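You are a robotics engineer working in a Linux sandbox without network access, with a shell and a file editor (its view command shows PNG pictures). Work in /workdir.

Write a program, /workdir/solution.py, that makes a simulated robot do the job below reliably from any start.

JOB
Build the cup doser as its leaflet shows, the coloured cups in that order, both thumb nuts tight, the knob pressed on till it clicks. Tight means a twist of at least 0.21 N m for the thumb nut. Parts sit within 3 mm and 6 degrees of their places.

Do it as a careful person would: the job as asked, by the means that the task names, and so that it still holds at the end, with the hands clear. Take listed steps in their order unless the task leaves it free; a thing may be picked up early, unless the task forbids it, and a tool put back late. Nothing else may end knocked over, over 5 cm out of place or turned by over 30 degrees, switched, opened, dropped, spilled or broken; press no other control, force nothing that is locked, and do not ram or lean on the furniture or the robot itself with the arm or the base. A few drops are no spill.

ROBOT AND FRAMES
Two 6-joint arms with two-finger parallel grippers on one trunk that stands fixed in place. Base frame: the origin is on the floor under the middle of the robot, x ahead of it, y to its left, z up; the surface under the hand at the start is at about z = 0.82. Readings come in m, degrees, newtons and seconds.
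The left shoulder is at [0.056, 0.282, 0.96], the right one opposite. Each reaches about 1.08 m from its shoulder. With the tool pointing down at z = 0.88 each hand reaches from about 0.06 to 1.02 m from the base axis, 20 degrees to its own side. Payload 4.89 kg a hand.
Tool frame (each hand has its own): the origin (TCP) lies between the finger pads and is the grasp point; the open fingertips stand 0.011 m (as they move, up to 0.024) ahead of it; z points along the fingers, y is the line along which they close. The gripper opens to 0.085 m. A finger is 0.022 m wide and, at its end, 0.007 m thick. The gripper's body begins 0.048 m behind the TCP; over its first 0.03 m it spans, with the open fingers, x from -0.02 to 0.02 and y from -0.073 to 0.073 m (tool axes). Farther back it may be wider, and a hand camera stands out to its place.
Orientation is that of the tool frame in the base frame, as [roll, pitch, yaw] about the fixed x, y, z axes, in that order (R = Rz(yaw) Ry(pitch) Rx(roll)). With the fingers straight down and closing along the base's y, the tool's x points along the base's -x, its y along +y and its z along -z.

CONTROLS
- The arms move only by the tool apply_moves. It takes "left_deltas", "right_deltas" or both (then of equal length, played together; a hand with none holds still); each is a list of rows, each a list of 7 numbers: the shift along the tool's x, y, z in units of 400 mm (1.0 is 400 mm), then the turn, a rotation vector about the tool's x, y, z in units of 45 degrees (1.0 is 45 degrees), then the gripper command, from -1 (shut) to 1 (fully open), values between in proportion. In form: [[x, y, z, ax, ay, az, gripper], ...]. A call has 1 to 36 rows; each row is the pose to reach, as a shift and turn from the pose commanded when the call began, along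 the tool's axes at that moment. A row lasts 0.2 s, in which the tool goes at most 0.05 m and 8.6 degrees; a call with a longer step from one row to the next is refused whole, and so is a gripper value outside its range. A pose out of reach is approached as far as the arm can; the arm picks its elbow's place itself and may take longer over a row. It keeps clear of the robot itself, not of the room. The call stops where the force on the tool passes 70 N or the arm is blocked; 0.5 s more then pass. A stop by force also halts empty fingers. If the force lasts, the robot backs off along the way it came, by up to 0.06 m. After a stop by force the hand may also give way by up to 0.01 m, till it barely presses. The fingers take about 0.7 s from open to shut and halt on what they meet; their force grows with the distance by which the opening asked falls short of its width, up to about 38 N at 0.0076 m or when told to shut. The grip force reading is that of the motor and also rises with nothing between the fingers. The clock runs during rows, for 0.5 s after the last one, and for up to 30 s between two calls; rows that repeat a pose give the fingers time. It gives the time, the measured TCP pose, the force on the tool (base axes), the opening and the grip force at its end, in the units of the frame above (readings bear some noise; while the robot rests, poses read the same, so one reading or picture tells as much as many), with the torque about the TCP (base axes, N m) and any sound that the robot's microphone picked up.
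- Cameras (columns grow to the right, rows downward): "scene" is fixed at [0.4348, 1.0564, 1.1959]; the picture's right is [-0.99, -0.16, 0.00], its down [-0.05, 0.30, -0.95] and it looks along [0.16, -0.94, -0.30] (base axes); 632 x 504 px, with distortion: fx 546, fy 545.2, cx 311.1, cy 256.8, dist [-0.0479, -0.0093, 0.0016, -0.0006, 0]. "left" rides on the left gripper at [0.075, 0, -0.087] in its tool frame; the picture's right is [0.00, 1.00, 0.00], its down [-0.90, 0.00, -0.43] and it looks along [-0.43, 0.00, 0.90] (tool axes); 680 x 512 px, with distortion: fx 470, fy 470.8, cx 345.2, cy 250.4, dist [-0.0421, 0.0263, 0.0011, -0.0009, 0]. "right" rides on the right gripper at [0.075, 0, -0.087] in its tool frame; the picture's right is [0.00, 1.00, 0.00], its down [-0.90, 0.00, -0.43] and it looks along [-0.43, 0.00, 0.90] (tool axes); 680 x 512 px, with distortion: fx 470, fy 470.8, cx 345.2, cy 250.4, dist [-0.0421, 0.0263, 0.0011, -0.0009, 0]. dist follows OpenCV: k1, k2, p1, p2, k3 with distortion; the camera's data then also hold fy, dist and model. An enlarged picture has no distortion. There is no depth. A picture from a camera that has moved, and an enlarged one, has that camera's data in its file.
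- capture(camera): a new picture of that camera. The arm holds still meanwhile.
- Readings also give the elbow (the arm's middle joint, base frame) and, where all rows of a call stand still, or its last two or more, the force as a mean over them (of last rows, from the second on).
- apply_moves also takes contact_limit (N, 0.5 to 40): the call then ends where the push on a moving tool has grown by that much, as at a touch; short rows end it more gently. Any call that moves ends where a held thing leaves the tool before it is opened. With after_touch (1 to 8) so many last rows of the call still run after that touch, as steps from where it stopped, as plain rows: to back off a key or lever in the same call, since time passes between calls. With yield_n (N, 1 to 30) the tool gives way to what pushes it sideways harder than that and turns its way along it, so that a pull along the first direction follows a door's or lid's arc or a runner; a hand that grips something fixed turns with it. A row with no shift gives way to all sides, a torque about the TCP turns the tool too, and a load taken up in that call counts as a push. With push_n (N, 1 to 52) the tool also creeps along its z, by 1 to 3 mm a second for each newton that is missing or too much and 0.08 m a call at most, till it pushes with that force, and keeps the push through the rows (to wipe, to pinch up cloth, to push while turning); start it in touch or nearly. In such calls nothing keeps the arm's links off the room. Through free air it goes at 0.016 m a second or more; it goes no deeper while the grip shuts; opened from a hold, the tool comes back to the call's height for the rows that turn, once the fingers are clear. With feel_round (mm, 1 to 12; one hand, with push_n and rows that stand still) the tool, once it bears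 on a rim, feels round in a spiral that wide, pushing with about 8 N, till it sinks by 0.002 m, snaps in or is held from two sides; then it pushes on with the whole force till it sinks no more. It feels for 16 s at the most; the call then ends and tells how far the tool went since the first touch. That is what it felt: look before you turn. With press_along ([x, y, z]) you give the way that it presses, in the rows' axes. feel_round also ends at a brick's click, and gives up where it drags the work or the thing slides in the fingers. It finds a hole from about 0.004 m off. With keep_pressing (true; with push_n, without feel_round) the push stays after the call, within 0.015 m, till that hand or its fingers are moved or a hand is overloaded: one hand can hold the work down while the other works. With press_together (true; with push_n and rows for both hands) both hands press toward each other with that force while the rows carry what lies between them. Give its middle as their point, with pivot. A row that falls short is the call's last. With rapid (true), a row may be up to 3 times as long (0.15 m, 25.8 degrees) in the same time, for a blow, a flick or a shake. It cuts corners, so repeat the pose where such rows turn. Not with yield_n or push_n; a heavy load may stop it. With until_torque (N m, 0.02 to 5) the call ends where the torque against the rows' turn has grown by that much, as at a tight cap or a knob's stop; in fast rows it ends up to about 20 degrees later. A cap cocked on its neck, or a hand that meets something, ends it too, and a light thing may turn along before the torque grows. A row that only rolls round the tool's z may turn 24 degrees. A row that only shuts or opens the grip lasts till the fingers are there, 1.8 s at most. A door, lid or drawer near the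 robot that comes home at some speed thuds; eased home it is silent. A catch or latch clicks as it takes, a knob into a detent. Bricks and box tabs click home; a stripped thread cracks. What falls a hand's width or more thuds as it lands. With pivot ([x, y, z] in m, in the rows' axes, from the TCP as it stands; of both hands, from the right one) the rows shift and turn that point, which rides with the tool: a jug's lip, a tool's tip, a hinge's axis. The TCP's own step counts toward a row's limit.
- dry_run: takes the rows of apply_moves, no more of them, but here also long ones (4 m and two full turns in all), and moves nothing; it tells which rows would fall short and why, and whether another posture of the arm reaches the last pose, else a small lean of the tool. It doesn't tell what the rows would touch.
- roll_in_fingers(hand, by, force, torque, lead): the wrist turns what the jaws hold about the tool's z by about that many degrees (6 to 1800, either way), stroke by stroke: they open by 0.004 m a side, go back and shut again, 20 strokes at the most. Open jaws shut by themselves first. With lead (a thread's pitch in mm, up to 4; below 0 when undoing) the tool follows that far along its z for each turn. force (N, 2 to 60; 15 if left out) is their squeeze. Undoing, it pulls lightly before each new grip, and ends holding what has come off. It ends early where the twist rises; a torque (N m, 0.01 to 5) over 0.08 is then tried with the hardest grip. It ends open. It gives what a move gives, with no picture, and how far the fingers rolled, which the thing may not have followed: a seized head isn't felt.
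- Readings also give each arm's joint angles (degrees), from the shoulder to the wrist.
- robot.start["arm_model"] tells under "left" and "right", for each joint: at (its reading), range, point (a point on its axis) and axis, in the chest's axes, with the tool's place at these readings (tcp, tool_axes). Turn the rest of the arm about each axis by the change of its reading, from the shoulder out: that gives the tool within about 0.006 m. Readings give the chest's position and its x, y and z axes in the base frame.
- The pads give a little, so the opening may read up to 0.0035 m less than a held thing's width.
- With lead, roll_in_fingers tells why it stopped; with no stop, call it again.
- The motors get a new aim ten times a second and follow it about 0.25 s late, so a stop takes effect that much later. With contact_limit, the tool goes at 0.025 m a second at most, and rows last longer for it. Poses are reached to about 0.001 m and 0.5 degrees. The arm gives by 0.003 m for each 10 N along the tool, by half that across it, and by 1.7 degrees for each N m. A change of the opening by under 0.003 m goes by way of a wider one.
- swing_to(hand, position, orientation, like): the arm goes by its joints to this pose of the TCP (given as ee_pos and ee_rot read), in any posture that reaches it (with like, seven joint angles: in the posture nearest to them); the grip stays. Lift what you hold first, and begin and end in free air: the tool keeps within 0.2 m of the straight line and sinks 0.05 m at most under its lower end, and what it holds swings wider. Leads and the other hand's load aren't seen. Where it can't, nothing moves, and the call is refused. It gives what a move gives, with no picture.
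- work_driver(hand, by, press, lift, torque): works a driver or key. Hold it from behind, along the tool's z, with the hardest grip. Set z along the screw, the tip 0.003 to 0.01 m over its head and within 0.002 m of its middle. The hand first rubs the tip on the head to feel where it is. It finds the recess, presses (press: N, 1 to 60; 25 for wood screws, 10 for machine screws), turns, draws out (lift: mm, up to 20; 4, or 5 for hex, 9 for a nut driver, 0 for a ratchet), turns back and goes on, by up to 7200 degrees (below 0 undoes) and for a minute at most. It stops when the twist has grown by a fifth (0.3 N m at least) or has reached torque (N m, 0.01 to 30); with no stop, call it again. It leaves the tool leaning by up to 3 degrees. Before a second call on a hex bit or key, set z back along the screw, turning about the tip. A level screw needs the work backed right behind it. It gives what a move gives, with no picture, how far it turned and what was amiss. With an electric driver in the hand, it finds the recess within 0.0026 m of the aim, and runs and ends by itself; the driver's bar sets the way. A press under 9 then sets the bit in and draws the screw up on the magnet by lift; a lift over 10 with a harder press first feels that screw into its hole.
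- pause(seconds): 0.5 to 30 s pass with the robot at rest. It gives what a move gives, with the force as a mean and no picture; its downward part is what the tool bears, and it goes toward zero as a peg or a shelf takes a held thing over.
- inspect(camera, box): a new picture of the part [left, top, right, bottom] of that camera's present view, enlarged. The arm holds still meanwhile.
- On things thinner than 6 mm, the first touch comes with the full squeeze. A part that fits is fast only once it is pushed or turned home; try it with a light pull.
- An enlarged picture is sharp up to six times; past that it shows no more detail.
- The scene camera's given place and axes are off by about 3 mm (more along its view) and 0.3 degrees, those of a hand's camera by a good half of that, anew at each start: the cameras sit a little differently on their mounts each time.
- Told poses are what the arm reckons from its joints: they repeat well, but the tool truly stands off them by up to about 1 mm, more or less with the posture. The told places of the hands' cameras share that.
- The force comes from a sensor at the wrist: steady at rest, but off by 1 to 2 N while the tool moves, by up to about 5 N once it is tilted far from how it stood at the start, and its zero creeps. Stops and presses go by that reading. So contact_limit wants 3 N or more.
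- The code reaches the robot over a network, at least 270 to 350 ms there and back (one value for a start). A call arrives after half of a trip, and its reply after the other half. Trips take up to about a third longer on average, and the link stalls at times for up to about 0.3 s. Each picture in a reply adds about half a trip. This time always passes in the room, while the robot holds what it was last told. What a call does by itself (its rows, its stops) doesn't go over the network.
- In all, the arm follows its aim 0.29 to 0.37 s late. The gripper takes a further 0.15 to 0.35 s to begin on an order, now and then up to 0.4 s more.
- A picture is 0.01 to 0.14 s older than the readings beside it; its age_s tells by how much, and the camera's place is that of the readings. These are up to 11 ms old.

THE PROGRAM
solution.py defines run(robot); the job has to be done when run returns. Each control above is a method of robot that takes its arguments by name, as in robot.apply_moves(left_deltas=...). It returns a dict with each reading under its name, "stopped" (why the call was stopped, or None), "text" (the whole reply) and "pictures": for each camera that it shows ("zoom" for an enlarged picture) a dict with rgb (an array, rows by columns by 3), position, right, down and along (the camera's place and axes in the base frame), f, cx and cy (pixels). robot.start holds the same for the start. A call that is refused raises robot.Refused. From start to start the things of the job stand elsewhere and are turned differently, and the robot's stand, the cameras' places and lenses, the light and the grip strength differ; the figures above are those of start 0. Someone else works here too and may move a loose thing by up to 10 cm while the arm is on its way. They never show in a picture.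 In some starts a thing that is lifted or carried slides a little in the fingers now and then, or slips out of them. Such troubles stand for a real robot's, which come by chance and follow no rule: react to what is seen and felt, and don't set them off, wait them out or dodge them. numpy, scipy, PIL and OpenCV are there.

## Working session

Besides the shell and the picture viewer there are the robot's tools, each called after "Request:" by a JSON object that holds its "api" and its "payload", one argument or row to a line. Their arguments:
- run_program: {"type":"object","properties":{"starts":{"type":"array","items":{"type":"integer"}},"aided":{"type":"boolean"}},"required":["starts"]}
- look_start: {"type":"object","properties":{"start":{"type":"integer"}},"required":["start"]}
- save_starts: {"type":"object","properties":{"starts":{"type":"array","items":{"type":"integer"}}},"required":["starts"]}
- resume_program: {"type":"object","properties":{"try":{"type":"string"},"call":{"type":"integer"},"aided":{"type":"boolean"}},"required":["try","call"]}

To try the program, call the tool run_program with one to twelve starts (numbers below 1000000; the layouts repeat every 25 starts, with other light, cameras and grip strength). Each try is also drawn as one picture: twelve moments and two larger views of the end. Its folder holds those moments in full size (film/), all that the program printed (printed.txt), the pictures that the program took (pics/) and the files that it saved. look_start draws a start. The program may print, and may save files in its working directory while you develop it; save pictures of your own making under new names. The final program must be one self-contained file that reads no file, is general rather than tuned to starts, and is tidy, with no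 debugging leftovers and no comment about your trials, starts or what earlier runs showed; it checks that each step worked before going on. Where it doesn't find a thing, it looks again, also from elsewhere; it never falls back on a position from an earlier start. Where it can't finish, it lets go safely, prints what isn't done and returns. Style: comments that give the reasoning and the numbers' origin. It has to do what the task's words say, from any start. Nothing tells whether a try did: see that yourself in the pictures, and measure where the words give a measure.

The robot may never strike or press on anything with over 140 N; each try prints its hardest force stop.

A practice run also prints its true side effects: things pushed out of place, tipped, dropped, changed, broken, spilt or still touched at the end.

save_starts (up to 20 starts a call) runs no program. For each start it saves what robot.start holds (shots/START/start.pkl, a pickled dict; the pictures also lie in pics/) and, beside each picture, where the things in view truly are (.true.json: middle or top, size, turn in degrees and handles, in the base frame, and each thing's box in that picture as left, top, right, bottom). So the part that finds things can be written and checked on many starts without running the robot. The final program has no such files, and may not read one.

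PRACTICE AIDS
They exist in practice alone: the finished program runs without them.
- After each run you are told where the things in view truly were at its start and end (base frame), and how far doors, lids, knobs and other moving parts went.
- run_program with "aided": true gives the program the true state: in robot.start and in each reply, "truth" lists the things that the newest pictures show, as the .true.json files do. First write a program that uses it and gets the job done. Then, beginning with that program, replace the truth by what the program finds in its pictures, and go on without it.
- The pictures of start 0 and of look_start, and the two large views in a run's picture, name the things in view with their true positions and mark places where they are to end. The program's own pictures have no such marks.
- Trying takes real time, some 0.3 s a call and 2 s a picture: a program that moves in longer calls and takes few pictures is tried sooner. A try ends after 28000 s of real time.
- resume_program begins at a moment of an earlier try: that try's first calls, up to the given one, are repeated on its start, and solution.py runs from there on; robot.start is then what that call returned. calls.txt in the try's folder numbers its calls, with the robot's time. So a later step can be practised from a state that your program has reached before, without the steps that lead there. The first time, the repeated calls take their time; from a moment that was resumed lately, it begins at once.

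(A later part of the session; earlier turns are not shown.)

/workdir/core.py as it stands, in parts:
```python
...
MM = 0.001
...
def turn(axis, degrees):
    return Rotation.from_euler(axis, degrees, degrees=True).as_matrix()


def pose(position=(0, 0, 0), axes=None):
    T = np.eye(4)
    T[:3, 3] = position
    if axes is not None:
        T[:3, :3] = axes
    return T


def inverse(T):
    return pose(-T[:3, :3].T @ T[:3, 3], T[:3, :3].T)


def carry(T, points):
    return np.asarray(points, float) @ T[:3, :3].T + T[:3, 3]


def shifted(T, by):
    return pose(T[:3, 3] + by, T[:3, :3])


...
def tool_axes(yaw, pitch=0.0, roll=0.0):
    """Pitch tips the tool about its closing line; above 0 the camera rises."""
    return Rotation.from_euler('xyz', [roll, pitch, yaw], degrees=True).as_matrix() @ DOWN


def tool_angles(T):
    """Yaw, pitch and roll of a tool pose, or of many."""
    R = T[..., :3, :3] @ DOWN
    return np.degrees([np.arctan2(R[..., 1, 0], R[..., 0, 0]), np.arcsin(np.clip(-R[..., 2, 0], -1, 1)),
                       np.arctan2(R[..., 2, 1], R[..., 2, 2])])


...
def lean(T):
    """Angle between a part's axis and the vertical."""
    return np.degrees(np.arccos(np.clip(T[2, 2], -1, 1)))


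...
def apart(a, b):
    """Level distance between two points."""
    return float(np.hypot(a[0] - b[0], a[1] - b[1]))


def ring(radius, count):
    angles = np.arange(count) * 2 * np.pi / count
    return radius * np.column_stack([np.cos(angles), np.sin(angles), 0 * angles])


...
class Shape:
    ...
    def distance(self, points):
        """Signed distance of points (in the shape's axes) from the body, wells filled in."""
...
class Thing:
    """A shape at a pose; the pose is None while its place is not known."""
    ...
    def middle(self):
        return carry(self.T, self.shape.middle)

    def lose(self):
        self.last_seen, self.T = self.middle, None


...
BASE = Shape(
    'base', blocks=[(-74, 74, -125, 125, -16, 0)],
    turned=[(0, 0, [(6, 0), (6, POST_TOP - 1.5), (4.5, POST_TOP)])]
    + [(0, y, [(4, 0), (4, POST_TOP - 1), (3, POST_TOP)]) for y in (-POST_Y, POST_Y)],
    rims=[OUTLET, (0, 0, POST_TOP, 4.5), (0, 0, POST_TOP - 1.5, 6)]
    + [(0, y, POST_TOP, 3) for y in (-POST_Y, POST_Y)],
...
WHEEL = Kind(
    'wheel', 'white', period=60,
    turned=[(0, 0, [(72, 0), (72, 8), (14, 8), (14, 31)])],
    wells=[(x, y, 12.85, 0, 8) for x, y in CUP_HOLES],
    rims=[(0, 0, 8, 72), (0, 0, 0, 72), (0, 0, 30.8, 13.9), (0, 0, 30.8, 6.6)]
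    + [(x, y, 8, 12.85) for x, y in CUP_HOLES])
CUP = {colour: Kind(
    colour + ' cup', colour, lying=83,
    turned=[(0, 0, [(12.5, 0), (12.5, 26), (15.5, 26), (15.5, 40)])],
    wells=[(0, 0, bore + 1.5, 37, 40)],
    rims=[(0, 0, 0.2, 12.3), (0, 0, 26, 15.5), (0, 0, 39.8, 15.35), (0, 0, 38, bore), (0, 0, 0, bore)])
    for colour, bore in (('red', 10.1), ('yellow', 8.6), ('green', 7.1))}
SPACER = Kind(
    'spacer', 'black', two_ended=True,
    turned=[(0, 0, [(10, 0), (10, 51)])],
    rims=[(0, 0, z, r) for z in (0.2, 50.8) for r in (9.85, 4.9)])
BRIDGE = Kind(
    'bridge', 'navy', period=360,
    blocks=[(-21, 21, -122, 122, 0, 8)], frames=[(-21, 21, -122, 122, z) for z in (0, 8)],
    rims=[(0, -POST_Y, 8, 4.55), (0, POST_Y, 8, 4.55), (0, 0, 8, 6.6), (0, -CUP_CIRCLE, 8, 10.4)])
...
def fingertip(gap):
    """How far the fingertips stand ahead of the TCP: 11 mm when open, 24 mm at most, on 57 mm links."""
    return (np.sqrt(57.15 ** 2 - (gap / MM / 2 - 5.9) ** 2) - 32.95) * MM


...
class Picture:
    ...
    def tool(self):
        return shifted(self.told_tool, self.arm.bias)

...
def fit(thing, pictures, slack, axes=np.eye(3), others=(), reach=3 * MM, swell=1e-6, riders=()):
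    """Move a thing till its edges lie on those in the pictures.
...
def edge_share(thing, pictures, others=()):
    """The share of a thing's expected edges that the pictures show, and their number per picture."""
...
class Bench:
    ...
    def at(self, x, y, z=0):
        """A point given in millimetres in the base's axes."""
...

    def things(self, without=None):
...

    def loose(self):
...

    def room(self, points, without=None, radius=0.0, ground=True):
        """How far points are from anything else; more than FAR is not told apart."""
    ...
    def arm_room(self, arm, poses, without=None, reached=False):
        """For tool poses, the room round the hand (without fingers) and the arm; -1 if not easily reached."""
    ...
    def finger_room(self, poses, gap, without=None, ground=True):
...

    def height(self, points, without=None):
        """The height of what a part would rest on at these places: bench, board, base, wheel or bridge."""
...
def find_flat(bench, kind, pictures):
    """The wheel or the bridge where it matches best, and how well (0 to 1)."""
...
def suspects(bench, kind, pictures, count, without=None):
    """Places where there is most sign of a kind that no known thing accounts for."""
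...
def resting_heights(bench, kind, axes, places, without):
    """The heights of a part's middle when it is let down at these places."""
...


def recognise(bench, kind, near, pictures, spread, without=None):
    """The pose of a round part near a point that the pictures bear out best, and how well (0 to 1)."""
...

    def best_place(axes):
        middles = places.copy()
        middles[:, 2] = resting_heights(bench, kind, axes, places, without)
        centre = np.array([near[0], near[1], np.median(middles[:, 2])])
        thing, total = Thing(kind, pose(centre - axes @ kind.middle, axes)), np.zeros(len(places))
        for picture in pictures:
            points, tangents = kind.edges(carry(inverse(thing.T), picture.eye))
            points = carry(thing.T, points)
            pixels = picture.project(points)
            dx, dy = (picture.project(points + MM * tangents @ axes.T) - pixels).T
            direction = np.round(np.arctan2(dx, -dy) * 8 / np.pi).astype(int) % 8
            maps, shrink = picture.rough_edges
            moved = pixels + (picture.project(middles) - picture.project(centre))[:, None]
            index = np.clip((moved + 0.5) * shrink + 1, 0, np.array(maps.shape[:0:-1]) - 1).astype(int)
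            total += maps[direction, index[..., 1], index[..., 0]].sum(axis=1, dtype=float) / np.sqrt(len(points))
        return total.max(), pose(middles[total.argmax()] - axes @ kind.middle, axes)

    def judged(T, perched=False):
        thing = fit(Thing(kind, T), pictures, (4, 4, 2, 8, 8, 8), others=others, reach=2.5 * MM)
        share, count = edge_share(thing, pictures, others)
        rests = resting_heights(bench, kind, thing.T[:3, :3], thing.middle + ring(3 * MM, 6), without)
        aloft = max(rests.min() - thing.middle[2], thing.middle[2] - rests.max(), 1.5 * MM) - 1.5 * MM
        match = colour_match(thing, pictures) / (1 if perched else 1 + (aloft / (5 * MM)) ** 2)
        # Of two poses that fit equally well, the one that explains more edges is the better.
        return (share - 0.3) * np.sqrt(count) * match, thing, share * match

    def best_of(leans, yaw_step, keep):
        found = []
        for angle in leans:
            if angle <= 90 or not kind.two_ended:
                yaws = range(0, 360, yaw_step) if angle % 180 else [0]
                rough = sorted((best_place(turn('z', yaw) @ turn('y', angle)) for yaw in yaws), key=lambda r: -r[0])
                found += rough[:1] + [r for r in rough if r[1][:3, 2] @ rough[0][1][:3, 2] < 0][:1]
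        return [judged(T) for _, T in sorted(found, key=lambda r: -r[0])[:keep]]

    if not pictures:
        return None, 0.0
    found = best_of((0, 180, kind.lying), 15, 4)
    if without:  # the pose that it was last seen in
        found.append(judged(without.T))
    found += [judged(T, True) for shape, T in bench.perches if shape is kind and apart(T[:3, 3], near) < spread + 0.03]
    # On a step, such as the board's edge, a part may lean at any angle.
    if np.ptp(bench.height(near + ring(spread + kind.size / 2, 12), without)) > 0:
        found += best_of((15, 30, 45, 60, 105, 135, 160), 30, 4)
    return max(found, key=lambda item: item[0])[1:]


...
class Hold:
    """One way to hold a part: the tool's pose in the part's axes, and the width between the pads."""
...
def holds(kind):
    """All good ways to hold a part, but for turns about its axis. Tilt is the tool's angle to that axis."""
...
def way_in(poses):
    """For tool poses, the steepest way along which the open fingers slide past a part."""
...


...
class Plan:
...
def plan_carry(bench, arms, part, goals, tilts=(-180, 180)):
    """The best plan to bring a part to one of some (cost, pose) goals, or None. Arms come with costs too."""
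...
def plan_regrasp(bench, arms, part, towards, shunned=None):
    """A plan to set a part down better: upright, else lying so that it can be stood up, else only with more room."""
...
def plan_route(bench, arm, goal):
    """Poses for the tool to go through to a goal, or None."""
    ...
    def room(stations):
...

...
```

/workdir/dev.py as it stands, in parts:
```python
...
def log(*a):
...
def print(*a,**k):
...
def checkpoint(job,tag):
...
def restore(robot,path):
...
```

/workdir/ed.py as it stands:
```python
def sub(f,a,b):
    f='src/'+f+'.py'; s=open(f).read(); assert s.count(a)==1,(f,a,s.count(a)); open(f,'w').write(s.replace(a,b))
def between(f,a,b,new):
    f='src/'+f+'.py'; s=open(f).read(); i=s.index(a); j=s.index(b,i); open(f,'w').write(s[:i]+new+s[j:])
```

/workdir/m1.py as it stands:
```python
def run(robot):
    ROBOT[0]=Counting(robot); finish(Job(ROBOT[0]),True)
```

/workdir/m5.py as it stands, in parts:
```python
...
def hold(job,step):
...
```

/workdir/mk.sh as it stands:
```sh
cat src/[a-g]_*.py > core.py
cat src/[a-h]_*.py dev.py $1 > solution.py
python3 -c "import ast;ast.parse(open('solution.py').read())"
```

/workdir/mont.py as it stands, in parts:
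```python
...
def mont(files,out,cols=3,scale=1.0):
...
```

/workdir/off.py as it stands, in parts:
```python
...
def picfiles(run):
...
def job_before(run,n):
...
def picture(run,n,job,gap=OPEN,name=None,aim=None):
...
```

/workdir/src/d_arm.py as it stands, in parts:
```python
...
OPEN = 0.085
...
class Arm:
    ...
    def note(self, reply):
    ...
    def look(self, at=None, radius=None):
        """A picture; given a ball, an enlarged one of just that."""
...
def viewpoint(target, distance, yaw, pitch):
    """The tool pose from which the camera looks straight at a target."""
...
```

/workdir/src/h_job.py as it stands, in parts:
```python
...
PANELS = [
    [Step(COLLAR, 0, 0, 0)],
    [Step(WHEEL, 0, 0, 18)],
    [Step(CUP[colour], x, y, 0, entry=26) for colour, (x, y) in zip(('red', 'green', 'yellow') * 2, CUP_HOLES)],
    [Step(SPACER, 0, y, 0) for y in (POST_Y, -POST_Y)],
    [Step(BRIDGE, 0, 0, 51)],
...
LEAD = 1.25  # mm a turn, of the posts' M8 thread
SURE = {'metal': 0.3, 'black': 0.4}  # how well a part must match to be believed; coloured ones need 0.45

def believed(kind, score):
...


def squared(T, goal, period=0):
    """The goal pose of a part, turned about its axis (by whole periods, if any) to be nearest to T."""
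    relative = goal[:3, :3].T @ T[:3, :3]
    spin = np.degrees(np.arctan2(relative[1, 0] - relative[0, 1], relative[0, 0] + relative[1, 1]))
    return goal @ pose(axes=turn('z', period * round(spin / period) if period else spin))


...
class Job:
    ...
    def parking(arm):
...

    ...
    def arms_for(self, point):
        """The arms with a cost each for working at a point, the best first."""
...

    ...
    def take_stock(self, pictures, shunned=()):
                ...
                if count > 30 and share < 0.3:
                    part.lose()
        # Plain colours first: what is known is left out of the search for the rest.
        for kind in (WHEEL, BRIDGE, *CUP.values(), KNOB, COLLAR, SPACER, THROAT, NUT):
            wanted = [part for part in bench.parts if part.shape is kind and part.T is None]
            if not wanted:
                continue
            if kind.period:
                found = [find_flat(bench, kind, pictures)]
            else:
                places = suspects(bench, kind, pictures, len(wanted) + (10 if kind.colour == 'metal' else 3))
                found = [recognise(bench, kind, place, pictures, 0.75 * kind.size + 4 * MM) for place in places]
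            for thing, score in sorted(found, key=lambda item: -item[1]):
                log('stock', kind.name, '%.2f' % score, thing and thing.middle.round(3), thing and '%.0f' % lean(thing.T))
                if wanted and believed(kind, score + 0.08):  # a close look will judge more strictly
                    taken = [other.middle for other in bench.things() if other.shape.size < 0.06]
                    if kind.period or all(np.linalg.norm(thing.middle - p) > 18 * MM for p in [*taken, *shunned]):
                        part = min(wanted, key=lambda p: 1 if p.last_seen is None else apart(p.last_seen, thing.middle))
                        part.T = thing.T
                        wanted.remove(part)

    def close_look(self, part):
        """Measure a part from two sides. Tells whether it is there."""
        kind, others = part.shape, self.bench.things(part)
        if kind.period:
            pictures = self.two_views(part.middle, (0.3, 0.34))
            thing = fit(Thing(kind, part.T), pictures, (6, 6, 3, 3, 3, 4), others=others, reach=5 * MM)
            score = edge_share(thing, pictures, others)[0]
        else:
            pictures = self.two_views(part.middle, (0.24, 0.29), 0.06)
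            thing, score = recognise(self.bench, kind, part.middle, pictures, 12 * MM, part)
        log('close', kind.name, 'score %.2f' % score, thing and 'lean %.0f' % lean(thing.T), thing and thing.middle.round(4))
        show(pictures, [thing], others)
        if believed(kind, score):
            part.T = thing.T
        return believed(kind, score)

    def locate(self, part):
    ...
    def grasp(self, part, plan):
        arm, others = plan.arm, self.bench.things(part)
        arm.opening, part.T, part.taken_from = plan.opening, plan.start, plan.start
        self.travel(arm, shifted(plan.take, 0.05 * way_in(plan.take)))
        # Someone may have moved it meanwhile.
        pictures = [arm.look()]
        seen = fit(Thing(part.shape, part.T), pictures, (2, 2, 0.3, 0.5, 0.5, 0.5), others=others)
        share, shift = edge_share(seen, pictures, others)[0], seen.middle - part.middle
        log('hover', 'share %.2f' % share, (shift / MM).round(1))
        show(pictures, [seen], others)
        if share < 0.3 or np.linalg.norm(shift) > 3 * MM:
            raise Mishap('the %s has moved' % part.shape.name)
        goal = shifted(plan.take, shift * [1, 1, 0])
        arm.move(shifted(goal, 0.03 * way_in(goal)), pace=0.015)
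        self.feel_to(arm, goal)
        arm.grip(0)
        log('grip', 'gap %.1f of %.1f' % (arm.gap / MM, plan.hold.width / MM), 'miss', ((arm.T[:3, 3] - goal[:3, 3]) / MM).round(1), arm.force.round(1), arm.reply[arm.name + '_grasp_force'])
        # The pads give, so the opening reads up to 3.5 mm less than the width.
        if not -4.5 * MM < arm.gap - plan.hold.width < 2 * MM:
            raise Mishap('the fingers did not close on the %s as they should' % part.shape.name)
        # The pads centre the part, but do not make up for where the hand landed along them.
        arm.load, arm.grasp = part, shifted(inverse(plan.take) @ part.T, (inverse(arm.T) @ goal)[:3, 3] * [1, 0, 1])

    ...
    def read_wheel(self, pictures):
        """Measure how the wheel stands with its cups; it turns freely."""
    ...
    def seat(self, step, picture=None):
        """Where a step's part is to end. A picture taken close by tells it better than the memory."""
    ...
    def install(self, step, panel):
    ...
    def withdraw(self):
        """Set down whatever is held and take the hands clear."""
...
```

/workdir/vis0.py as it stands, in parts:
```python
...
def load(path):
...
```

```bash
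cd /workdir && cat > t10.py <<'E'
from off import *
job=restore(None,sorted(glob.glob('runs/017_start58/c*.pkl'))[0]); b=job.bench
print(open('runs/017_start58/log.txt').read().split('shift')[1][:900])
L=job.arms[0]
for a in job.arms: a.T=job.parking(a); a.gap=a.opening=OPEN
part=[p for p in b.parts if p.shape is SPACER and 45<lean(p.T)<135][0]
plan=plan_regrasp(b,job.arms_for(part.middle),part,b.at(0,0))
print(plan.cost,plan.goal[:3,3]); part.T=plan.goal
L.T=shifted(plan.put,0.045*way_in(plan.put)); L.gap=L.opening=0.03
V=viewpoint(part.middle,.24,50,-10)
print('view free',b.arm_room(L,V[None]),b.finger_room(V[None],OPEN),'start',b.arm_room(L,L.T[None]))
for name,g in (('view',V),('park',job.parking(L)),('view-50',viewpoint(part.middle,.24,-50,-10))):
    r=plan_route(b,L,g); print(name,r and [(T[:3,3].round(2),tool_angles(T).round()) for T in r])
E
python3 t10.py
```

```text
 spacer left tilt 70 cost 7.1 [ 85. -20.   0.] [60. 70.  0.] to [ 0.737 -0.162  0.831] lean 0
[237] hover share 0.81 [ 0.3 -0.  -0.2]
[240] grip gap 19.9 of 20.0 miss [-0.4 -0.5 -0.5] [-0.2  0.3  0.4] 25.6
[243] in hand share 0.90 [ 0.6 -0.7  1.8] [-0.  -0.2 -0.5]
[245] down touch [0.7 0.8 0. ] [-0.9  0.6 -2.9]
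[252] close spacer score 0.94 lean 0 [ 0.7366 -0.1614  0.8576]
[252] plan right tilt 0 cost 2.8 [ 4. -0. -0.] [ 0. -0. -0.]
[254] hover share 0.94 [ 0.1 -0.2 -0. ]
[257] grip gap 19.2 of 20.0 miss [ 0.4 -0.1  0. ] [ 0.1 -0.8  0.5] 26.1
[260] in hand share 0.84 [-0.1  0.2 -0.3] [-0.3  0.3  0.1]
[260] base [-0.18  0.03  0.06] 0.62 165
[264] lowered None [-0.3 -0.1  1.1] [-2.  -1.   6.8] 
[265] check spacer share 0.80 [ 0.3  0.2 -0.2] lean 0.5
[268] check spacer share 0.92 [ 0.   0.1 -0.2] lean 0.1
[268] ===== bridge t=616 cpu=85
[272] close bridge score 0.89 lean 0 [0.7963 0.0398 0.
8.692045092626687 [ 0.7370624  -0.14609806  0.83125222]
view free [-1.] [0.04] start [0.02876998]
view None
park [(array([ 0.75, -0.13,  0.95]), array([60., 70.,  0.])), (array([ 0.75, -0.13,  0.97]), array([60., 70.,  0.])), (array([0.3 , 0.62, 1.2 ]), array([ 0., -0.,  0.])), (array([0.3 , 0.62, 1.2 ]), array([ 0., -0.,  0.])), (array([0.3 , 0.62, 1.2 ]), array([ 0., -0.,  0.]))]
view-50 [(array([ 0.75, -0.13,  0.95]), array([60., 70.,  0.])), (array([ 0.64, -0.04,  0.97]), array([60., 70.,  0.])), (array([ 0.6 , -0.02,  0.98]), array([-50., -10.,   0.])), (array([ 0.7 , -0.11,  0.98]), array([-50., -10.,   0.])), (array([ 0.7 , -0.11,  0.98]), array([-50., -10.,   0.]))]
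```

```bash
cd /workdir && for s in 74 84 79 93 98; do echo == $s; grep -E "DROP|TRUTH|##|close|stock (bridge|wheel)" runs/019_start$s/log.txt | tail -9 | cut -c1-200; done; ls runs/019_start74 | tail -22 | tr '\n' ' '; ls runs/019_start74/film
```

```text
== 74
[262] close spacer score 0.82 lean 0 [0.5947 0.1609 0.8729]
[282] close spacer score 0.75 lean 0 [0.5087 0.4175 0.8572]
[302] close bridge score 0.93 lean 0 [0.6944 0.0397 0.8477]
[309] DROP bridge 6 [ 62.  -0. 120.]
[310] TRUTH {'name': 'blue bridge', 'centre': [0.674, 0.039, 0.846], 'yaw': -90.0, 'tilt': 180, 'foot_top_z': [0.842, 0.85]}
[310] ## Trying again: the bridge slipped out of the fingers
[318] stock bridge 0.85 [0.673 0.039 0.847] 2
[322] close bridge score 0.86 lean 0 [0.6727 0.0386 0.8475]
[322] ## Stopped: there is no room to grip the bridge ['bridge', 'thumb nut', 'thumb nut', 'knob', 'feed throat']
== 84
[302] close spacer score 0.74 lean 90 [0.829  0.4804 0.8415]
[318] close spacer score 0.93 lean 0 [ 0.7382 -0.0625  0.8573]
[339] close bridge score 0.83 lean 0 [0.846  0.1396 0.8474]
[347] DROP bridge 6 [ 61.  -1. 120.]
[348] TRUTH {'name': 'blue bridge', 'centre': [0.823, 0.144, 0.846], 'yaw': -90.0, 'tilt': 180, 'foot_top_z': [0.842, 0.85]}
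[348] ## Trying again: the bridge slipped out of the fingers
[356] stock bridge 0.82 [0.823 0.144 0.847] 1
[360] close bridge score 0.79 lean 0 [0.8234 0.1442 0.8472]
[360] ## Stopped: there is no room to grip the bridge ['bridge', 'thumb nut', 'thumb nut', 'knob', 'feed throat']
== 79
[49] close collar score 0.90 lean 1 [0.673  0.3667 0.84  ]
[69] close wheel score 0.91 lean 0 [0.7448 0.2149 0.8458]
[99] close red cup score 0.90 lean 0 [ 0.8237 -0.1656  0.8502]
[119] close green cup score 0.90 lean 0 [ 0.852  -0.2515  0.8401]
[126] DROP green cup 14 [ 27.   7. 160.]
[127] TRUTH {'name': 'green dose cup', 'centre': [0.671, -0.461, 0.84], 'yaw': 155.0, 'tilt': 0, 'foot_top_z': [0.82, 0.86]}
[127] TRUTH {'name': 'green dose cup', 'centre': [0.695, -0.006, 0.903], 'yaw': -153.0, 'tilt': 22, 'foot_top_z': [0.877, 0.929]}
[127] ## Trying again: the green cup slipped out of the fingers
[300] ## Stopped: the green cup is not to be found ['green cup', 'yellow cup', 'red cup', 'green cup', 'yellow cup', 'spacer', 'spacer', 'bridge', 'thumb nut', 'thumb nut', 'knob', 'feed throat']
== 93
[81] stock wheel 0.16 [ 0.6   -0.055  0.944] 17
[107] stock wheel 0.11 [ 0.672 -0.236  0.885] 4
[114] stock wheel 0.19 [ 0.6   -0.051  0.946] 16
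[140] stock wheel 0.12 [ 0.673 -0.241  0.88 ] 2
[164] stock wheel 0.11 [ 0.682 -0.417  0.863] 15
[190] stock wheel 0.11 [ 0.672 -0.236  0.885] 4
[216] stock wheel 0.13 [ 0.673 -0.241  0.879] 1
[240] stock wheel 0.11 [ 0.684 -0.416  0.867] 10
[240] ## Stopped: the wheel is not to be found ['wheel', 'red cup', 'green cup', 'yellow cup', 'red cup', 'green cup', 'yellow cup', 'spacer', 'spacer', 'bridge', 'thumb nut', 'thumb nut', 'knob', 'fe
== 98
[81] stock wheel 0.24 [0.83  0.146 0.924] 10
[107] stock wheel 0.12 [ 0.527 -0.358  0.879] 7
[114] stock wheel 0.15 [ 0.697 -0.004  0.911] 13
[140] stock wheel 0.14 [0.812 0.15  0.905] 13
[166] stock wheel 0.13 [ 0.522 -0.354  0.875] 8
[192] stock wheel 0.12 [ 0.527 -0.357  0.879] 7
[218] stock wheel 0.13 [ 0.524 -0.355  0.871] 6
[244] stock wheel 0.13 [ 0.523 -0.354  0.869] 6
[244] ## Stopped: the wheel is not to be found ['wheel', 'red cup', 'green cup', 'yellow cup', 'red cup', 'green cup', 'yellow cup', 'spacer', 'spacer', 'bridge', 'thumb nut', 'thumb nut', 'knob', 'fe
o244b.jpg o246.jpg o262a.jpg o262b.jpg o264.jpg o270.jpg o275.jpg o278.jpg o282a.jpg o282b.jpg o284.jpg o290.jpg o295.jpg o298.jpg o302a.jpg o302b.jpg o304.jpg o322a.jpg o322b.jpg pics printed.txt solution.py 00_0s.png
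01_26s.png
02_59s.png
03_115s.png
04_146s.png
05_185s.png
06_246s.png
07_310s.png
08_391s.png
09_485s.png
10_645s.png
11_781s.png
```

```bash
cd /workdir && python3 - <<'E'
from off import *
from mont import mont
fs=[]
for s,ns in ((74,(322,)),(79,(135,)),(93,(79,)),(98,(79,))):
    pf=picfiles('runs/019_start%d'%s); print(s,[n for n in pf if abs(n-ns[0])<8])
    fs.append(pf[min(pf,key=lambda n:abs(n-ns[0]))])
ims=[cv2.imread(f)[::-1,::-1] for f in fs]
mont(ims,'/tmp/a.jpg',2,0.8)
E
grep -E "DROP|TRUTH" runs/019_start9[38]/log.txt | cut -c1-200
```

```text
74 [316, 318, 320, 322]
79 [129, 131, 133, 135, 137, 140, 142]
93 [75, 77, 79, 81, 84, 86]
98 [75, 77, 79, 81, 84, 86]
runs/019_start93/log.txt:[74] DROP wheel 11 [ 15.  42. 159.]
runs/019_start93/log.txt:[75] TRUTH {'name': 'cup wheel', 'centre': [0.748, 0.131, 0.913], 'yaw': -88.0, 'tilt': 54, 'foot_top_z': [0.842, 0.984]}
runs/019_start98/log.txt:[74] DROP wheel 10 [ 38.  98. 159.]
runs/019_start98/log.txt:[75] TRUTH {'name': 'cup wheel', 'centre': [0.623, 0.245, 0.892], 'yaw': 89.0, 'tilt': 46, 'foot_top_z': [0.822, 0.962]}
```

View /tmp/a.jpg

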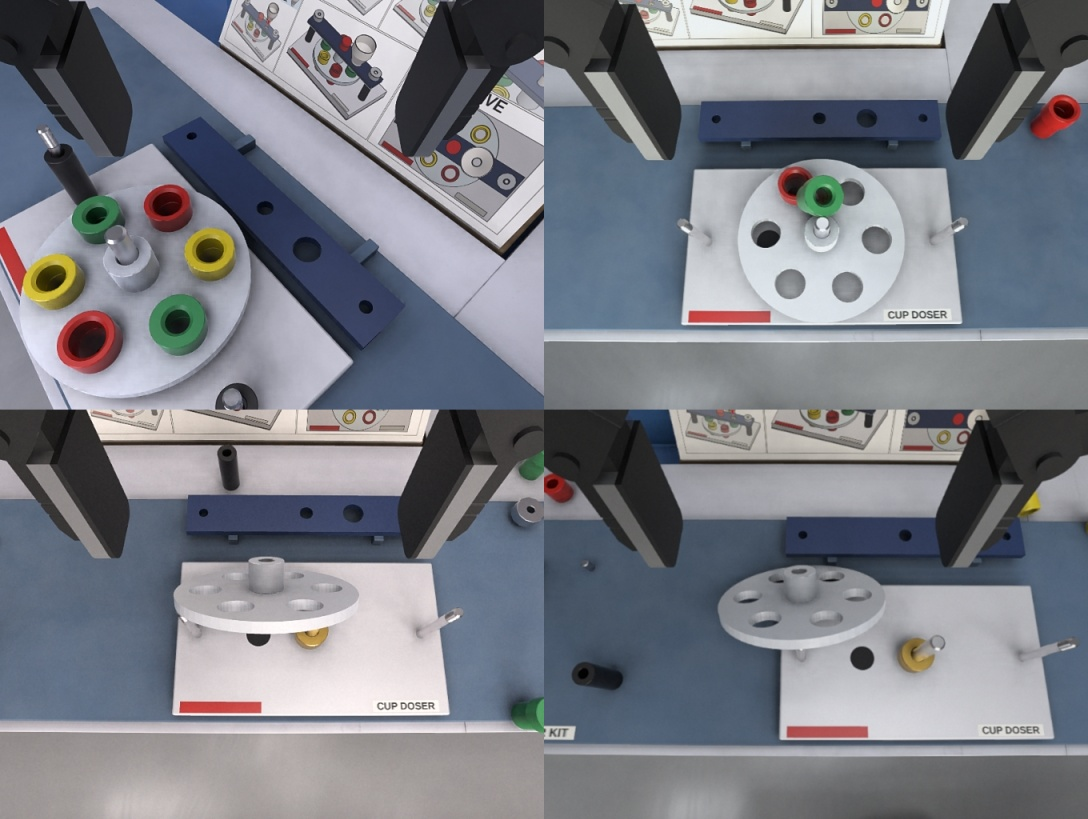

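```bash
cd /workdir && sed -n '/DROP green/,$p' runs/019_start79/log.txt | head -24 | cut -c1-150; grep -h "DROP" -A3 runs/019_start*/log.txt | grep -E "DROP" | wc -l; cat t5.py
```

```text
[126] DROP green cup 14 [ 27.   7. 160.]
[127] TRUTH {'name': 'green dose cup', 'centre': [0.671, -0.461, 0.84], 'yaw': 155.0, 'tilt': 0, 'foot_top_z': [0.82, 0.86]}
[127] TRUTH {'name': 'green dose cup', 'centre': [0.695, -0.006, 0.903], 'yaw': -153.0, 'tilt': 22, 'foot_top_z': [0.877, 0.929]}
[127] ## Trying again: the green cup slipped out of the fingers
[131] wheel [ 0.18  0.01 18.25] askew -3.63 share 0.73
[137] stock green cup 0.27 [ 0.694 -0.005  0.903] 24
[137] stock green cup 0.17 [0.702 0.002 0.891] 58
[137] stock green cup 0.00 [ 0.669 -0.059  0.868] 12
[163] stock green cup 0.07 [0.712 0.011 0.893] 178
[163] stock green cup 0.00 [ 0.62  -0.034  0.866] 18
[163] stock green cup 0.00 [0.671 0.038 0.866] 3
[170] stock green cup 0.35 [ 0.695 -0.005  0.897] 18
[170] stock green cup 0.08 [0.707 0.01  0.896] 162
[170] stock green cup 0.00 [ 0.668 -0.062  0.868] 17
[196] stock green cup 0.33 [ 0.686 -0.013  0.893] 2
[222] stock green cup 0.00 [ 0.662 -0.058  0.867] 10
[222] stock green cup 0.00 [0.667 0.04  0.866] 13
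[248] stock green cup 0.07 [0.712 0.011 0.893] 178
[248] stock green cup 0.00 [ 0.621 -0.034  0.866] 18
[248] stock green cup 0.00 [0.67  0.042 0.867] 11
[274] stock green cup 0.34 [ 0.686 -0.012  0.894] 2
[300] stock green cup 0.00 [ 0.662 -0.058  0.866] 9
[300] stock green cup 0.00 [0.667 0.039 0.866] 12
[300] ## Stopped: the green cup is not to be found ['green cup', 'yellow cup', 'red cup', 'green cup', 'yellow cup', 'spacer', 'spacer', 'bridge', 'th
39
from off import *
import sys,time
for run in sorted(glob.glob('runs/01[78]*'))[int(sys.argv[1])::int(sys.argv[2])]:
    c0=sorted(glob.glob(run+'/c*.pkl'))[0]; job=restore(None,c0); n0=int(c0[-7:-4]); b=job.bench
    ref=[(p.shape,p.T) for p in b.parts]; pics=[]
    for n,f in picfiles(run).items():
        if n<=n0:
            p,_=picture(run,n,job)
            if abs(abs(tool_angles(p.tool)[0])-90)<1 or abs(abs(tool_angles(p.tool)[0])-60)<1: pics.append(p)
    for p in b.parts: p.T=None
    t=time.time(); job.take_stock(pics); bad=[]
    for p in b.parts:
        d=min([np.linalg.norm(p.middle-carry(T,k.middle)) for k,T in ref if k is p.shape and T is not None] or [9]) if p.T is not None else -1
        if d<0 or d>3*MM: bad.append((p.shape.name,round(d,3)))
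    print(run,len(pics),'%.0fs'%(time.time()-t),bad,'refmissing',[k.name for k,T in ref if T is None],flush=True)
```

```bash
cd /workdir && python3 - <<'E'
import glob,re,collections,numpy as np
S=collections.defaultdict(list); H=collections.defaultdict(list)
for f in sorted(glob.glob('runs/01[6-9]*/log.txt')):
    L=open(f).read().split('\n'); last=None
    for i,l in enumerate(L):
        m=re.search(r'close (.*) score (\S+)',l)
        if m: last=(m[1].split()[-1],float(m[2]),f[5:16]+l.split()[0]); hv=None
        m=re.search(r'hover share (\S+)',l)
        if m: hv=float(m[1])
        if 'grip gap' in l and last: S[last[0]].append(last[1:]); H[last[0]].append(hv); last=None
for k,v in S.items():
    v.sort(); print(k,len(v),'median',v[len(v)//2][0],v[:4],'hover',sorted(H[k])[:4])
E
```

```text
collar 43 median 0.89 [(0.74, '018_start66[49]'), (0.79, '019_start90[84]'), (0.8, '019_start85[67]'), (0.8, '019_start90[67]')] hover [0.79, 0.8, 0.81, 0.83]
wheel 40 median 0.91 [(0.84, '016_start30[69]'), (0.86, '016_start30[89]'), (0.86, '018_start52[69]'), (0.87, '018_start61[69]')] hover [0.89, 0.91, 0.91, 0.92]
cup 206 median 0.87 [(0.54, '019_start90[143]'), (0.59, '019_start83[128]'), (0.61, '017_start26[104]'), (0.62, '017_start26[206]')] hover [0.6, 0.61, 0.67, 0.7]
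spacer 69 median 0.89 [(0.56, '019_start72[332]'), (0.72, '017_start48[269]'), (0.72, '019_start71[289]'), (0.74, '019_start84[302]')] hover [0.75, 0.77, 0.78, 0.8]
bridge 31 median 0.85 [(0.77, '018_start52[255]'), (0.79, '016_start30[292]'), (0.8, '017_start26[283]'), (0.8, '018_start56[269]')] hover [0.69, 0.73, 0.74, 0.77]
nut 65 median 0.83 [(0.64, '019_start71[439]'), (0.65, '019_start72[463]'), (0.67, '017_start40[324]'), (0.69, '018_start63[290]')] hover [0.54, 0.59, 0.6, 0.63]
knob 37 median 0.88 [(0.77, '017_start48[468]'), (0.78, '019_start71[562]'), (0.79, '017_start48[452]'), (0.8, '018_start52[374]')] hover [0.6, 0.72, 0.79, 0.8]
throat 28 median 0.83 [(0.58, '019_start71[582]'), (0.69, '018_start64[424]'), (0.75, '019_start72[602]'), (0.76, '019_start71[601]')] hover [0.6, 0.72, 0.74, 0.75]
```

```bash
cd /workdir && grep -E "close .* score 0\.([2-4].|5[0-5])" runs/01[6-9]*/log.txt | grep -v start78 | cut -c6-120; echo; python3 - <<'E'
from off import *
import re,collections
S=collections.defaultdict(list); F=collections.defaultdict(list)
for run in sorted(glob.glob('runs/01[6-9]*')):
    c0=sorted(glob.glob(run+'/c*.pkl'))[0]; b=restore(None,c0).bench; n0=int(c0[-7:-4]); seen=set()
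    for l in open(run+'/log.txt'):
        m=re.match(r'\[(\d+)\] stock (.*?) (\d\.\d\d) \[(.*)\]',l)
        if m and int(m[1])<=n0:
            p=np.array([float(x) for x in m[4].split()]); k=m[2].split()[-1]
            d=[(np.linalg.norm(q.middle-p),id(q)) for q in b.parts if q.T is not None and q.shape.name==m[2]]
            if d and min(d)[0]<0.02:
                if min(d)[1] not in seen: S[k].append(float(m[3])); seen.add(min(d)[1])
            else: F[k].append(float(m[3]))
for k in S: print(k,'true',sorted(S[k])[:6],'false',sorted(F[k])[-5:])
E
```

```text
017_start54/log.txt:[235] close yellow cup score 0.35 lean 178 [ 0.7091 -0.0384  0.8951]
017_start54/log.txt:[245] close yellow cup score 0.34 lean 177 [ 0.7093 -0.0386  0.8956]
019_start90/log.txt:[143] close red cup score 0.54 lean 10 [ 0.8401 -0.2049  0.8429]

wheel true [0.85, 0.86, 0.89, 0.89, 0.89, 0.91] false []
bridge true [0.67, 0.69, 0.72, 0.73, 0.73, 0.74] false []
cup true [0.57, 0.58, 0.6, 0.63, 0.63, 0.64] false [0.33, 0.35, 0.35, 0.37, 0.39]
knob true [0.63, 0.65, 0.66, 0.7, 0.71, 0.72] false [0.16, 0.17, 0.17, 0.17, 0.19]
collar true [0.57, 0.61, 0.64, 0.65, 0.65, 0.66] false [0.02, 0.03, 0.04, 0.04, 0.05]
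spacer true [0.49, 0.56, 0.57, 0.59, 0.59, 0.61] false [0.23, 0.23, 0.23, 0.24, 0.24]
throat true [0.38, 0.48, 0.54, 0.62, 0.63, 0.64] false [0.33, 0.34, 0.34, 0.34, 0.4]
nut true [0.39, 0.45, 0.49, 0.52, 0.54, 0.59] false [0.4, 0.41, 0.42, 0.47, 0.47]
```

```bash
cd /workdir && cat > /tmp/e3.py <<'E'
from ed import *
between('h_job',"SURE = {","def squared(","""# How well a part must match in a survey and in a close look. There, real parts reach 0.55 and look-alikes 0.35.
GLIMPSED, SEEN = 0.3, 0.45


""")
sub('h_job',"if wanted and believed(kind, score + 0.08):  # a close look will judge more strictly","if wanted and score > GLIMPSED:")
sub('h_job',"""        if believed(kind, score):
            part.T = thing.T
        return believed(kind, score)
""","""        if score > SEEN:
            part.T = thing.T
        return score > SEEN
""")
sub('h_job',"if share < 0.3 or np.linalg.norm(shift) > 3 * MM:","if share < 0.35 or np.linalg.norm(shift) > 3 * MM:")
sub('f_find',"""    def best_place(axes):
        middles = places.copy()
        middles[:, 2] = resting_heights(bench, kind, axes, places, without)
""","""    def best_place(axes, raised):
        middles = places.copy()
        middles[:, 2] = resting_heights(bench, kind, axes, places, without) + raised
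""")
between('f_find',"        aloft = max(rests.min()","        match = colour","""        # A part cannot float, but it may lean on another.
        propped = max(bench.room(carry(thing.T, kind.skin), without, ground=False).min(), 0) + 3 * MM
        aloft = max(rests.min() - thing.middle[2], min(thing.middle[2] - rests.max(), propped), 1.5 * MM) - 1.5 * MM
""")
sub('f_find',"def best_of(leans, yaw_step, keep):","def best_of(leans, yaw_step, raised=0):")
sub('f_find',"""                rough = sorted((best_place(turn('z', yaw) @ turn('y', angle)) for yaw in yaws), key=lambda r: -r[0])
""","""                rough = [best_place(turn('z', yaw) @ turn('y', angle), raised) for yaw in yaws]
                rough.sort(key=lambda r: -r[0])
""")
sub('f_find',"key=lambda r: -r[0])[:keep]]","key=lambda r: -r[0])[:4]]")
sub('f_find',"found = best_of((0, 180, kind.lying), 15, 4)","found = best_of((0, 180, kind.lying), 15)")
between('f_find',"    # On a step, such as","    return max(found, key=lambda item: item[0])[1:]","""    # On a step, such as the board's edge, a part may lean at any angle; on the doser it may also lie higher.
    aslant = (15, 30, 45, 60, 105, 135, 160)
    if np.ptp(bench.height(near + ring(spread + kind.size / 2, 12), without)) > 0:
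        found += best_of(aslant, 30)
    if without and BASE.distance(carry(inverse(bench.base.T), near) * [1, 1, 0]) < 0.01:
        for raised in np.arange(0, 0.045, 0.011):
            if max(score for _, _, score in found) < 0.6:
                found += best_of((0, 180, kind.lying, *aslant), 30, raised)
""")
E
PYTHONPATH=. python3 /tmp/e3.py && sh mk.sh m1.py && cat > t11.py <<'E'
from off import *
import time
run='runs/019_start79'; job=job_before(run,126); b=job.bench
part=[p for p in b.loose() if p.shape is CUP['green']]; part=min(part,key=lambda p:apart(p.middle,[.852,-.25])); part.lose()
pf=picfiles(run)
P=lambda ns:[picture(run,n,job,name='right')[0] for n in ns]
job.read_wheel(P([129,131]))
for ns in ([133,135,137],[166,168,170],[129,131]):
    pics=P([n for n in ns if n in pf])
    for pl in suspects(b,part.shape,pics,2):
        t=time.time(); th,sc=recognise(b,part.shape,pl,pics,22*MM); print(ns,pl.round(3),'%.2f'%sc,th.middle.round(3),'%.0f'%lean(th.T),'%.1fs'%(time.time()-t))
        if sc>.3:
            part.T=th.T; t=time.time(); th,sc=recognise(b,part.shape,th.middle,P([129,131]),12*MM,part); print('   close %.2f'%sc,th.middle.round(3),'%.0f'%lean(th.T),'%.1fs'%(time.time()-t)); good=th.T; part.T=None
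part.T=good; step=job.todo[0]
plan=plan_carry(b,job.arms_for(part.middle),part,[(0,job.seat(step))],step.tilts); print(plan and (plan.hold.tilt,tool_angles(plan.take),tool_angles(plan.put)))
E
python3 t11.py
```

```text
[133, 135, 137] [ 0.709 -0.024  0.838] 0.38 [ 0.695 -0.005  0.896] 19 2.6s
   close 0.72 [ 0.694 -0.006  0.903] 22 2.4s
[133, 135, 137] [ 0.693 -0.048  0.838] 0.17 [ 0.699 -0.025  0.897] 41 2.5s
[166, 168, 170] [ 0.709 -0.024  0.838] 0.35 [ 0.695 -0.005  0.896] 19 2.8s
   close 0.72 [ 0.694 -0.006  0.903] 22 2.4s
[166, 168, 170] [ 0.693 -0.048  0.838] 0.16 [ 0.699 -0.025  0.897] 42 2.6s
[129, 131] [ 0.745 -0.066  0.838] 0.00 [ 0.735 -0.065  0.892] 56 1.9s
[129, 131] [ 0.729 -0.042  0.838] 0.10 [ 0.707 -0.029  0.896] 33 1.6s
(0, array([ -4.5169343 , -13.65296746,  16.82694693]), array([-43.33961652,  -0.        ,   0.        ]))
```

```bash
cd /workdir && cat > /tmp/e4.py <<'E'
from ed import *
sub('f_find',"""    if without and BASE.distance(carry(inverse(bench.base.T), near) * [1, 1, 0]) < 0.01:
""","""    astray = any(part.shape is kind and part.last_seen is not None for part in bench.parts)
    if astray and BASE.distance(carry(inverse(bench.base.T), near) * [1, 1, 0]) < 0.01:
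""")
E
PYTHONPATH=. python3 /tmp/e4.py && sh mk.sh m1.py && python3 t11.py | head -5 && cat > t12.py <<'E'
from off import *
import time
for s,drop,truth in ((93,(15,42),(0.748, 0.131, 0.913)),(98,(38,98),(0.623, 0.245, 0.892))):
    run='runs/019_start%d'%s; job=job_before(run,74); b=job.bench; part=b.parts[1]; part.lose(); near=b.at(*drop,100)
    pics=[picture(run,n,job,name='left')[0] for n in (77,79,81)]
    print('truth',(carry(inverse(b.base.T),truth)/MM).round())
    near[2]=b.at(0,0,30)[2]
    t=time.time(); th,sc=recognise(b,WHEEL,near,pics,44*MM); print('%.2f'%sc,(carry(inverse(b.base.T),th.middle)/MM).round(),'%.0f'%lean(th.T),'%.1fs'%(time.time()-t))
    res=[]
    for spin in range(0,60,10):
        x=Thing(WHEEL,th.T@pose(axes=turn('z',spin)))
        for reach in (10,5): fit(x,pics,(10,10,10,12,12,8),others=b.things(),reach=reach*MM)
        res.append((edge_share(x,pics,b.things())[0],x))
    sc,x=max(res,key=lambda r:r[0]); print('  refined %.2f'%sc,(carry(inverse(b.base.T),x.middle)/MM).round(),'%.0f'%lean(x.T))
    part.T=x.T; step=job.todo[0]
    plan=plan_carry(b,job.arms_for(part.middle),part,[(0,job.seat(step))],step.tilts); print(plan and (plan.hold.tilt,tool_angles(plan.take),tool_angles(plan.put)))
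print(sorted({h.tilt for h in holds(WHEEL)}))
E
python3 t12.py
```

```text
[133, 135, 137] [ 0.709 -0.024  0.838] 0.70 [ 0.694 -0.006  0.904] 21 6.2s
   close 0.72 [ 0.694 -0.006  0.903] 22 0.7s
[133, 135, 137] [ 0.693 -0.048  0.838] 0.17 [ 0.699 -0.025  0.897] 41 11.3s
[166, 168, 170] [ 0.709 -0.024  0.838] 0.69 [ 0.694 -0.006  0.905] 21 6.3s
   close 0.73 [ 0.694 -0.006  0.903] 22 0.8s
truth [28. 40. 65.]
0.00 [51. 45. 95.] 105 58.7s
  refined 0.14 [50. 45. 94.] 102
(-30, array([167.13243955,  71.28564793, -12.71573476]), array([ 29.98038318, -30.04490212,   0.03116719]))
truth [ 54. 106.  45.]
0.63 [ 54. 105.  46.] 46 10.5s
  refined 0.75 [ 54. 105.  46.] 46
(0, array([ 6.93218133, 45.81911317,  1.06954656]), array([10.07767401,  0.0024371 ,  0.02048667]))
[-80, -70, -60, -50, -40, -30, -20, -10, 0, 10, 20, 30, 40, 50, 60, 70, 80]
```

```bash
cd /workdir && cat > /tmp/e5.py <<'E'
from ed import *
sub('f_find',"""        return [judged(T) for _, T in sorted(found, key=lambda r: -r[0])[:4]]
""","""        return [judged(T @ pose(axes=turn('z', spin)))
                for _, T in sorted(found, key=lambda r: -r[0])[:4] for spin in range(0, kind.period or 1, 5)]
""")
sub('f_find',"""    found = best_of((0, 180, kind.lying), 15)
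""","""    if kind is WHEEL:  # leaning on the pins; it is large, so the angles are tried finely
        return max(best_of(range(15, 66, 5), 10), key=lambda item: item[0])[1:]
    found = best_of((0, 180, kind.lying), 15)
""")
sub('h_job',"""                found = [find_flat(bench, kind, pictures)]
""","""                found = [find_flat(bench, kind, pictures)]
                if kind is WHEEL and found[0][1] < SEEN and wanted[0].last_seen is not None:
                    found.append(recognise(bench, kind, wanted[0].last_seen, pictures, 0.05))
""")
E
PYTHONPATH=. python3 /tmp/e5.py && sh mk.sh m1.py && sed -i 's/near\[2\]=b.at(0,0,30)\[2\]/near[2]=b.at(0,0,145)[2]/; s/44\*MM/50*MM/' t12.py && python3 t12.py
```

```text
truth [28. 40. 65.]
0.66 [29. 41. 68.] 54 61.1s
  refined 0.66 [29. 41. 68.] 54
(-30, array([ 3.74130398, 23.58691415,  3.44438782]), array([ -0.03049244, -30.0253893 ,   0.05291928]))
truth [ 54. 106.  45.]
0.63 [ 54. 105.  46.] 46 59.6s
  refined 0.75 [ 54. 105.  46.] 46
(0, array([ 6.93218133, 45.81911317,  1.06954656]), array([10.07767401,  0.0024371 ,  0.02048667]))
[-80, -70, -60, -50, -40, -30, -20, -10, 0, 10, 20, 30, 40, 50, 60, 70, 80]
```

```bash
cd /workdir && cat > /tmp/e6.py <<'E'
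from ed import *
between('g_plan',"    if kind is BRIDGE:  # across its middle","    side = kind.turned[0][1]","""    if kind is BRIDGE:  # across it; best at its middle, with the fingertips reaching past its underside
        width = np.ptp(kind.blocks[0][0])
        return [Hold(pose([0, y, fingertip(width) + tips * MM], tool_axes(90)), width, 0, cost + 20 * abs(y))
                for tips, cost in ((-4, -0.4), (2.5, 0.25), (5.8, 3)) for y in (0, -0.06, 0.06)]
""")
E
PYTHONPATH=. python3 /tmp/e6.py && sh mk.sh m1.py && cat > t13.py <<'E'
from off import *
for s,n in ((74,322),(84,360),(74,300)):
    job=job_before('runs/019_start%d'%s,n); b=job.bench; part=[p for p in b.parts if p.shape is BRIDGE][0]; step=job.todo[0]
    print((carry(inverse(b.base.T),carry(part.T,BRIDGE.hull))/MM).round(1).tolist())
    plan=plan_carry(b,job.arms_for(part.middle),part,[(0,job.seat(step))],step.tilts); print(plan and (plan.arm.name,plan.hold.tool[:3,3],plan.opening,plan.cost,tool_angles(plan.take),tool_angles(plan.put)))
E
python3 t13.py
```

```text
[[82.9, -123.3, -3.2], [82.9, -123.3, 4.8], [84.0, 120.7, -3.7], [84.0, 120.7, 4.3], [124.9, -123.5, -3.1], [124.9, -123.5, 4.9], [126.0, 120.5, -3.7], [126.0, 120.5, 4.3]]
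('left', array([0.        , 0.06      , 0.02466908]), np.float64(0.060000000000000005), np.float64(6.477898185807447), array([89.79568851,  0.16565959, -0.0785589 ]), array([90.05720935,  0.03153813,  0.03723719]))
[[82.0, -117.7, -4.1], [82.0, -117.7, 3.9], [83.3, 126.3, -4.2], [83.2, 126.3, 3.8], [124.0, -117.9, -3.8], [124.0, -117.9, 4.2], [125.3, 126.1, -3.9], [125.2, 126.1, 4.1]]
('left', array([ 0.        , -0.06      ,  0.02796908]), np.float64(0.060000000000000005), np.float64(9.476199058599521), array([-90.10087558,  -0.00215071,   0.27402258]), array([-89.80636515,   0.0287777 ,  -0.04875719]))
[[104.9, -122.3, -3.9], [104.6, -122.2, 4.1], [105.4, 121.7, -4.2], [105.2, 121.8, 3.8], [146.9, -122.4, -2.7], [146.6, -122.3, 5.3], [147.4, 121.6, -3.0], [147.2, 121.7, 5.0]]
('left', array([0.        , 0.        , 0.01816908]), np.float64(0.060000000000000005), np.float64(3.3349517183069564), array([89.9212423 ,  0.09984451, -1.53419374]), array([90.05720935,  0.03153813,  0.03723719]))
```

```bash
cd /workdir && cat > m7.py <<'E'
# dev only: go on from the checkpoint of an earlier try that matches this moment
def run(robot):
    import glob
    def miss(f):
        st=pickle.load(open(f,'rb'))
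        return sum(np.linalg.norm(a['T'][:3,3]-a['bias']-robot.start[a['name']+'_ee_pos']) for a in st['arms'])
    f=min(glob.glob('/workdir/runs/%s*/c*.pkl'%FROM),key=lambda f:(round(miss(f),4),-int(f[-7:-4]))); print(f,miss(f))
    job=restore(robot,f)
    for a in job.arms: a.note(robot.start)
    job.todo=job.todo[:LIMIT]
    try:
        for panel in PANELS:
            for step in panel:
                if step in job.todo: checkpoint(job,step.kind.name); job.install(step,panel)
        print('ok')
    except Trouble as t: print('Stopped:',t)
    job.withdraw()
FROM,LIMIT='019',2
E
sh mk.sh m7.py; ls runs/019_start{74,84,79,93,98}/c*.pkl | awk -F/ '{a[$2]=$3} END{for(k in a) print k,a[k]}'
```

```text
019_start79 c300.pkl
019_start98 c244.pkl
019_start74 c322.pkl
019_start93 c240.pkl
019_start84 c360.pkl
```

Request:
{"api": "resume_program", "payload": {
  "try": "019_start84",
  "call": 360,
  "aided": true
}}

```text
start 84: the program ran to its end; ended at 1219 s after 99 calls; force stops 0; side effects: none; picture: runs/023_start84/film.png
truly, at the start (base frame, m): brass collar middle [0.705, 0.539, 0.839], turned 34.0 degrees; cup wheel middle [0.796, 0.365, 0.845], turned -90.0 degrees; green dose cup middle [0.923, -0.163, 0.84], turned -119.0 degrees; yellow dose cup middle [0.735, -0.065, 0.85], turned -127.0 degrees; red dose cup middle [0.914, 0.194, 0.84], turned 112.0 degrees; green dose cup middle [0.709, -0.203, 0.85], turned -48.0 degrees; yellow dose cup middle [0.795, -0.334, 0.84], turned -15.0 degrees; red dose cup middle [0.72, -0.325, 0.84], turned 41.0 degrees; blue bridge middle [0.846, 0.14, 0.846], turned -90.0 degrees; feed throat middle [0.755, -0.259, 0.851], turned -73.0 degrees; black spacer middle [0.678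, 0.411, 0.855], turned 42.0 degrees; black spacer middle [0.825, 0.549, 0.855], turned 28.0 degrees; thumb nut middle [0.885, -0.244, 0.832], turned 65.0 degrees; thumb nut middle [0.893, -0.056, 0.828], turned -61.0 degrees; spindle knob middle [0.921, 0.446, 0.831], turned -9.0 degrees; doser base middle [0.72, 0.14, 0.875], turned -90.0 degrees
truly, at the end (base frame, m): cup wheel middle [0.72, 0.139, 0.879], turned -89.0 degrees; green dose cup middle [0.721, 0.092, 0.866], turned -64.0 degrees; yellow dose cup middle [0.678, 0.163, 0.866], turned -126.0 degrees; red dose cup middle [0.76, 0.164, 0.866], turned 109.0 degrees; green dose cup middle [0.719, 0.187, 0.866], turned -49.0 degrees; yellow dose cup middle [0.761, 0.116, 0.866], turned -14.0 degrees; red dose cup middle [0.679, 0.115, 0.866], turned 40.0 degrees; blue bridge middle [0.719, 0.139, 0.901], turned -90.0 degrees; feed throat middle [0.755, -0.259, 0.851], turned -73.0 degrees; black spacer middle [0.72, 0.244, 0.871], turned 45.0 degrees; thumb nut middle [0.886, -0.244, 0.832], turned 62.0 degrees; thumb nut middle [0.72, 0.245, 0.913], turned -80.0 degrees; spindle knob middle [0.921, 0.446, 0.831], turned -9.0 degrees
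truly, parts that move: reset button slides from 0 (shut) to 4 (open) mm: -0 at the start, -0 to -0 on the way, -0 at the end; gauge plunger slides from 0 (shut) to 45 (open) mm: -0 at the start, -0 to -0 on the way, -0 at the end
/workdir/runs/019_start84/c360.pkl 0.0005552692767857621
[370] Trying again: the fingers did not close on the bridge as they should
[457] ok
```

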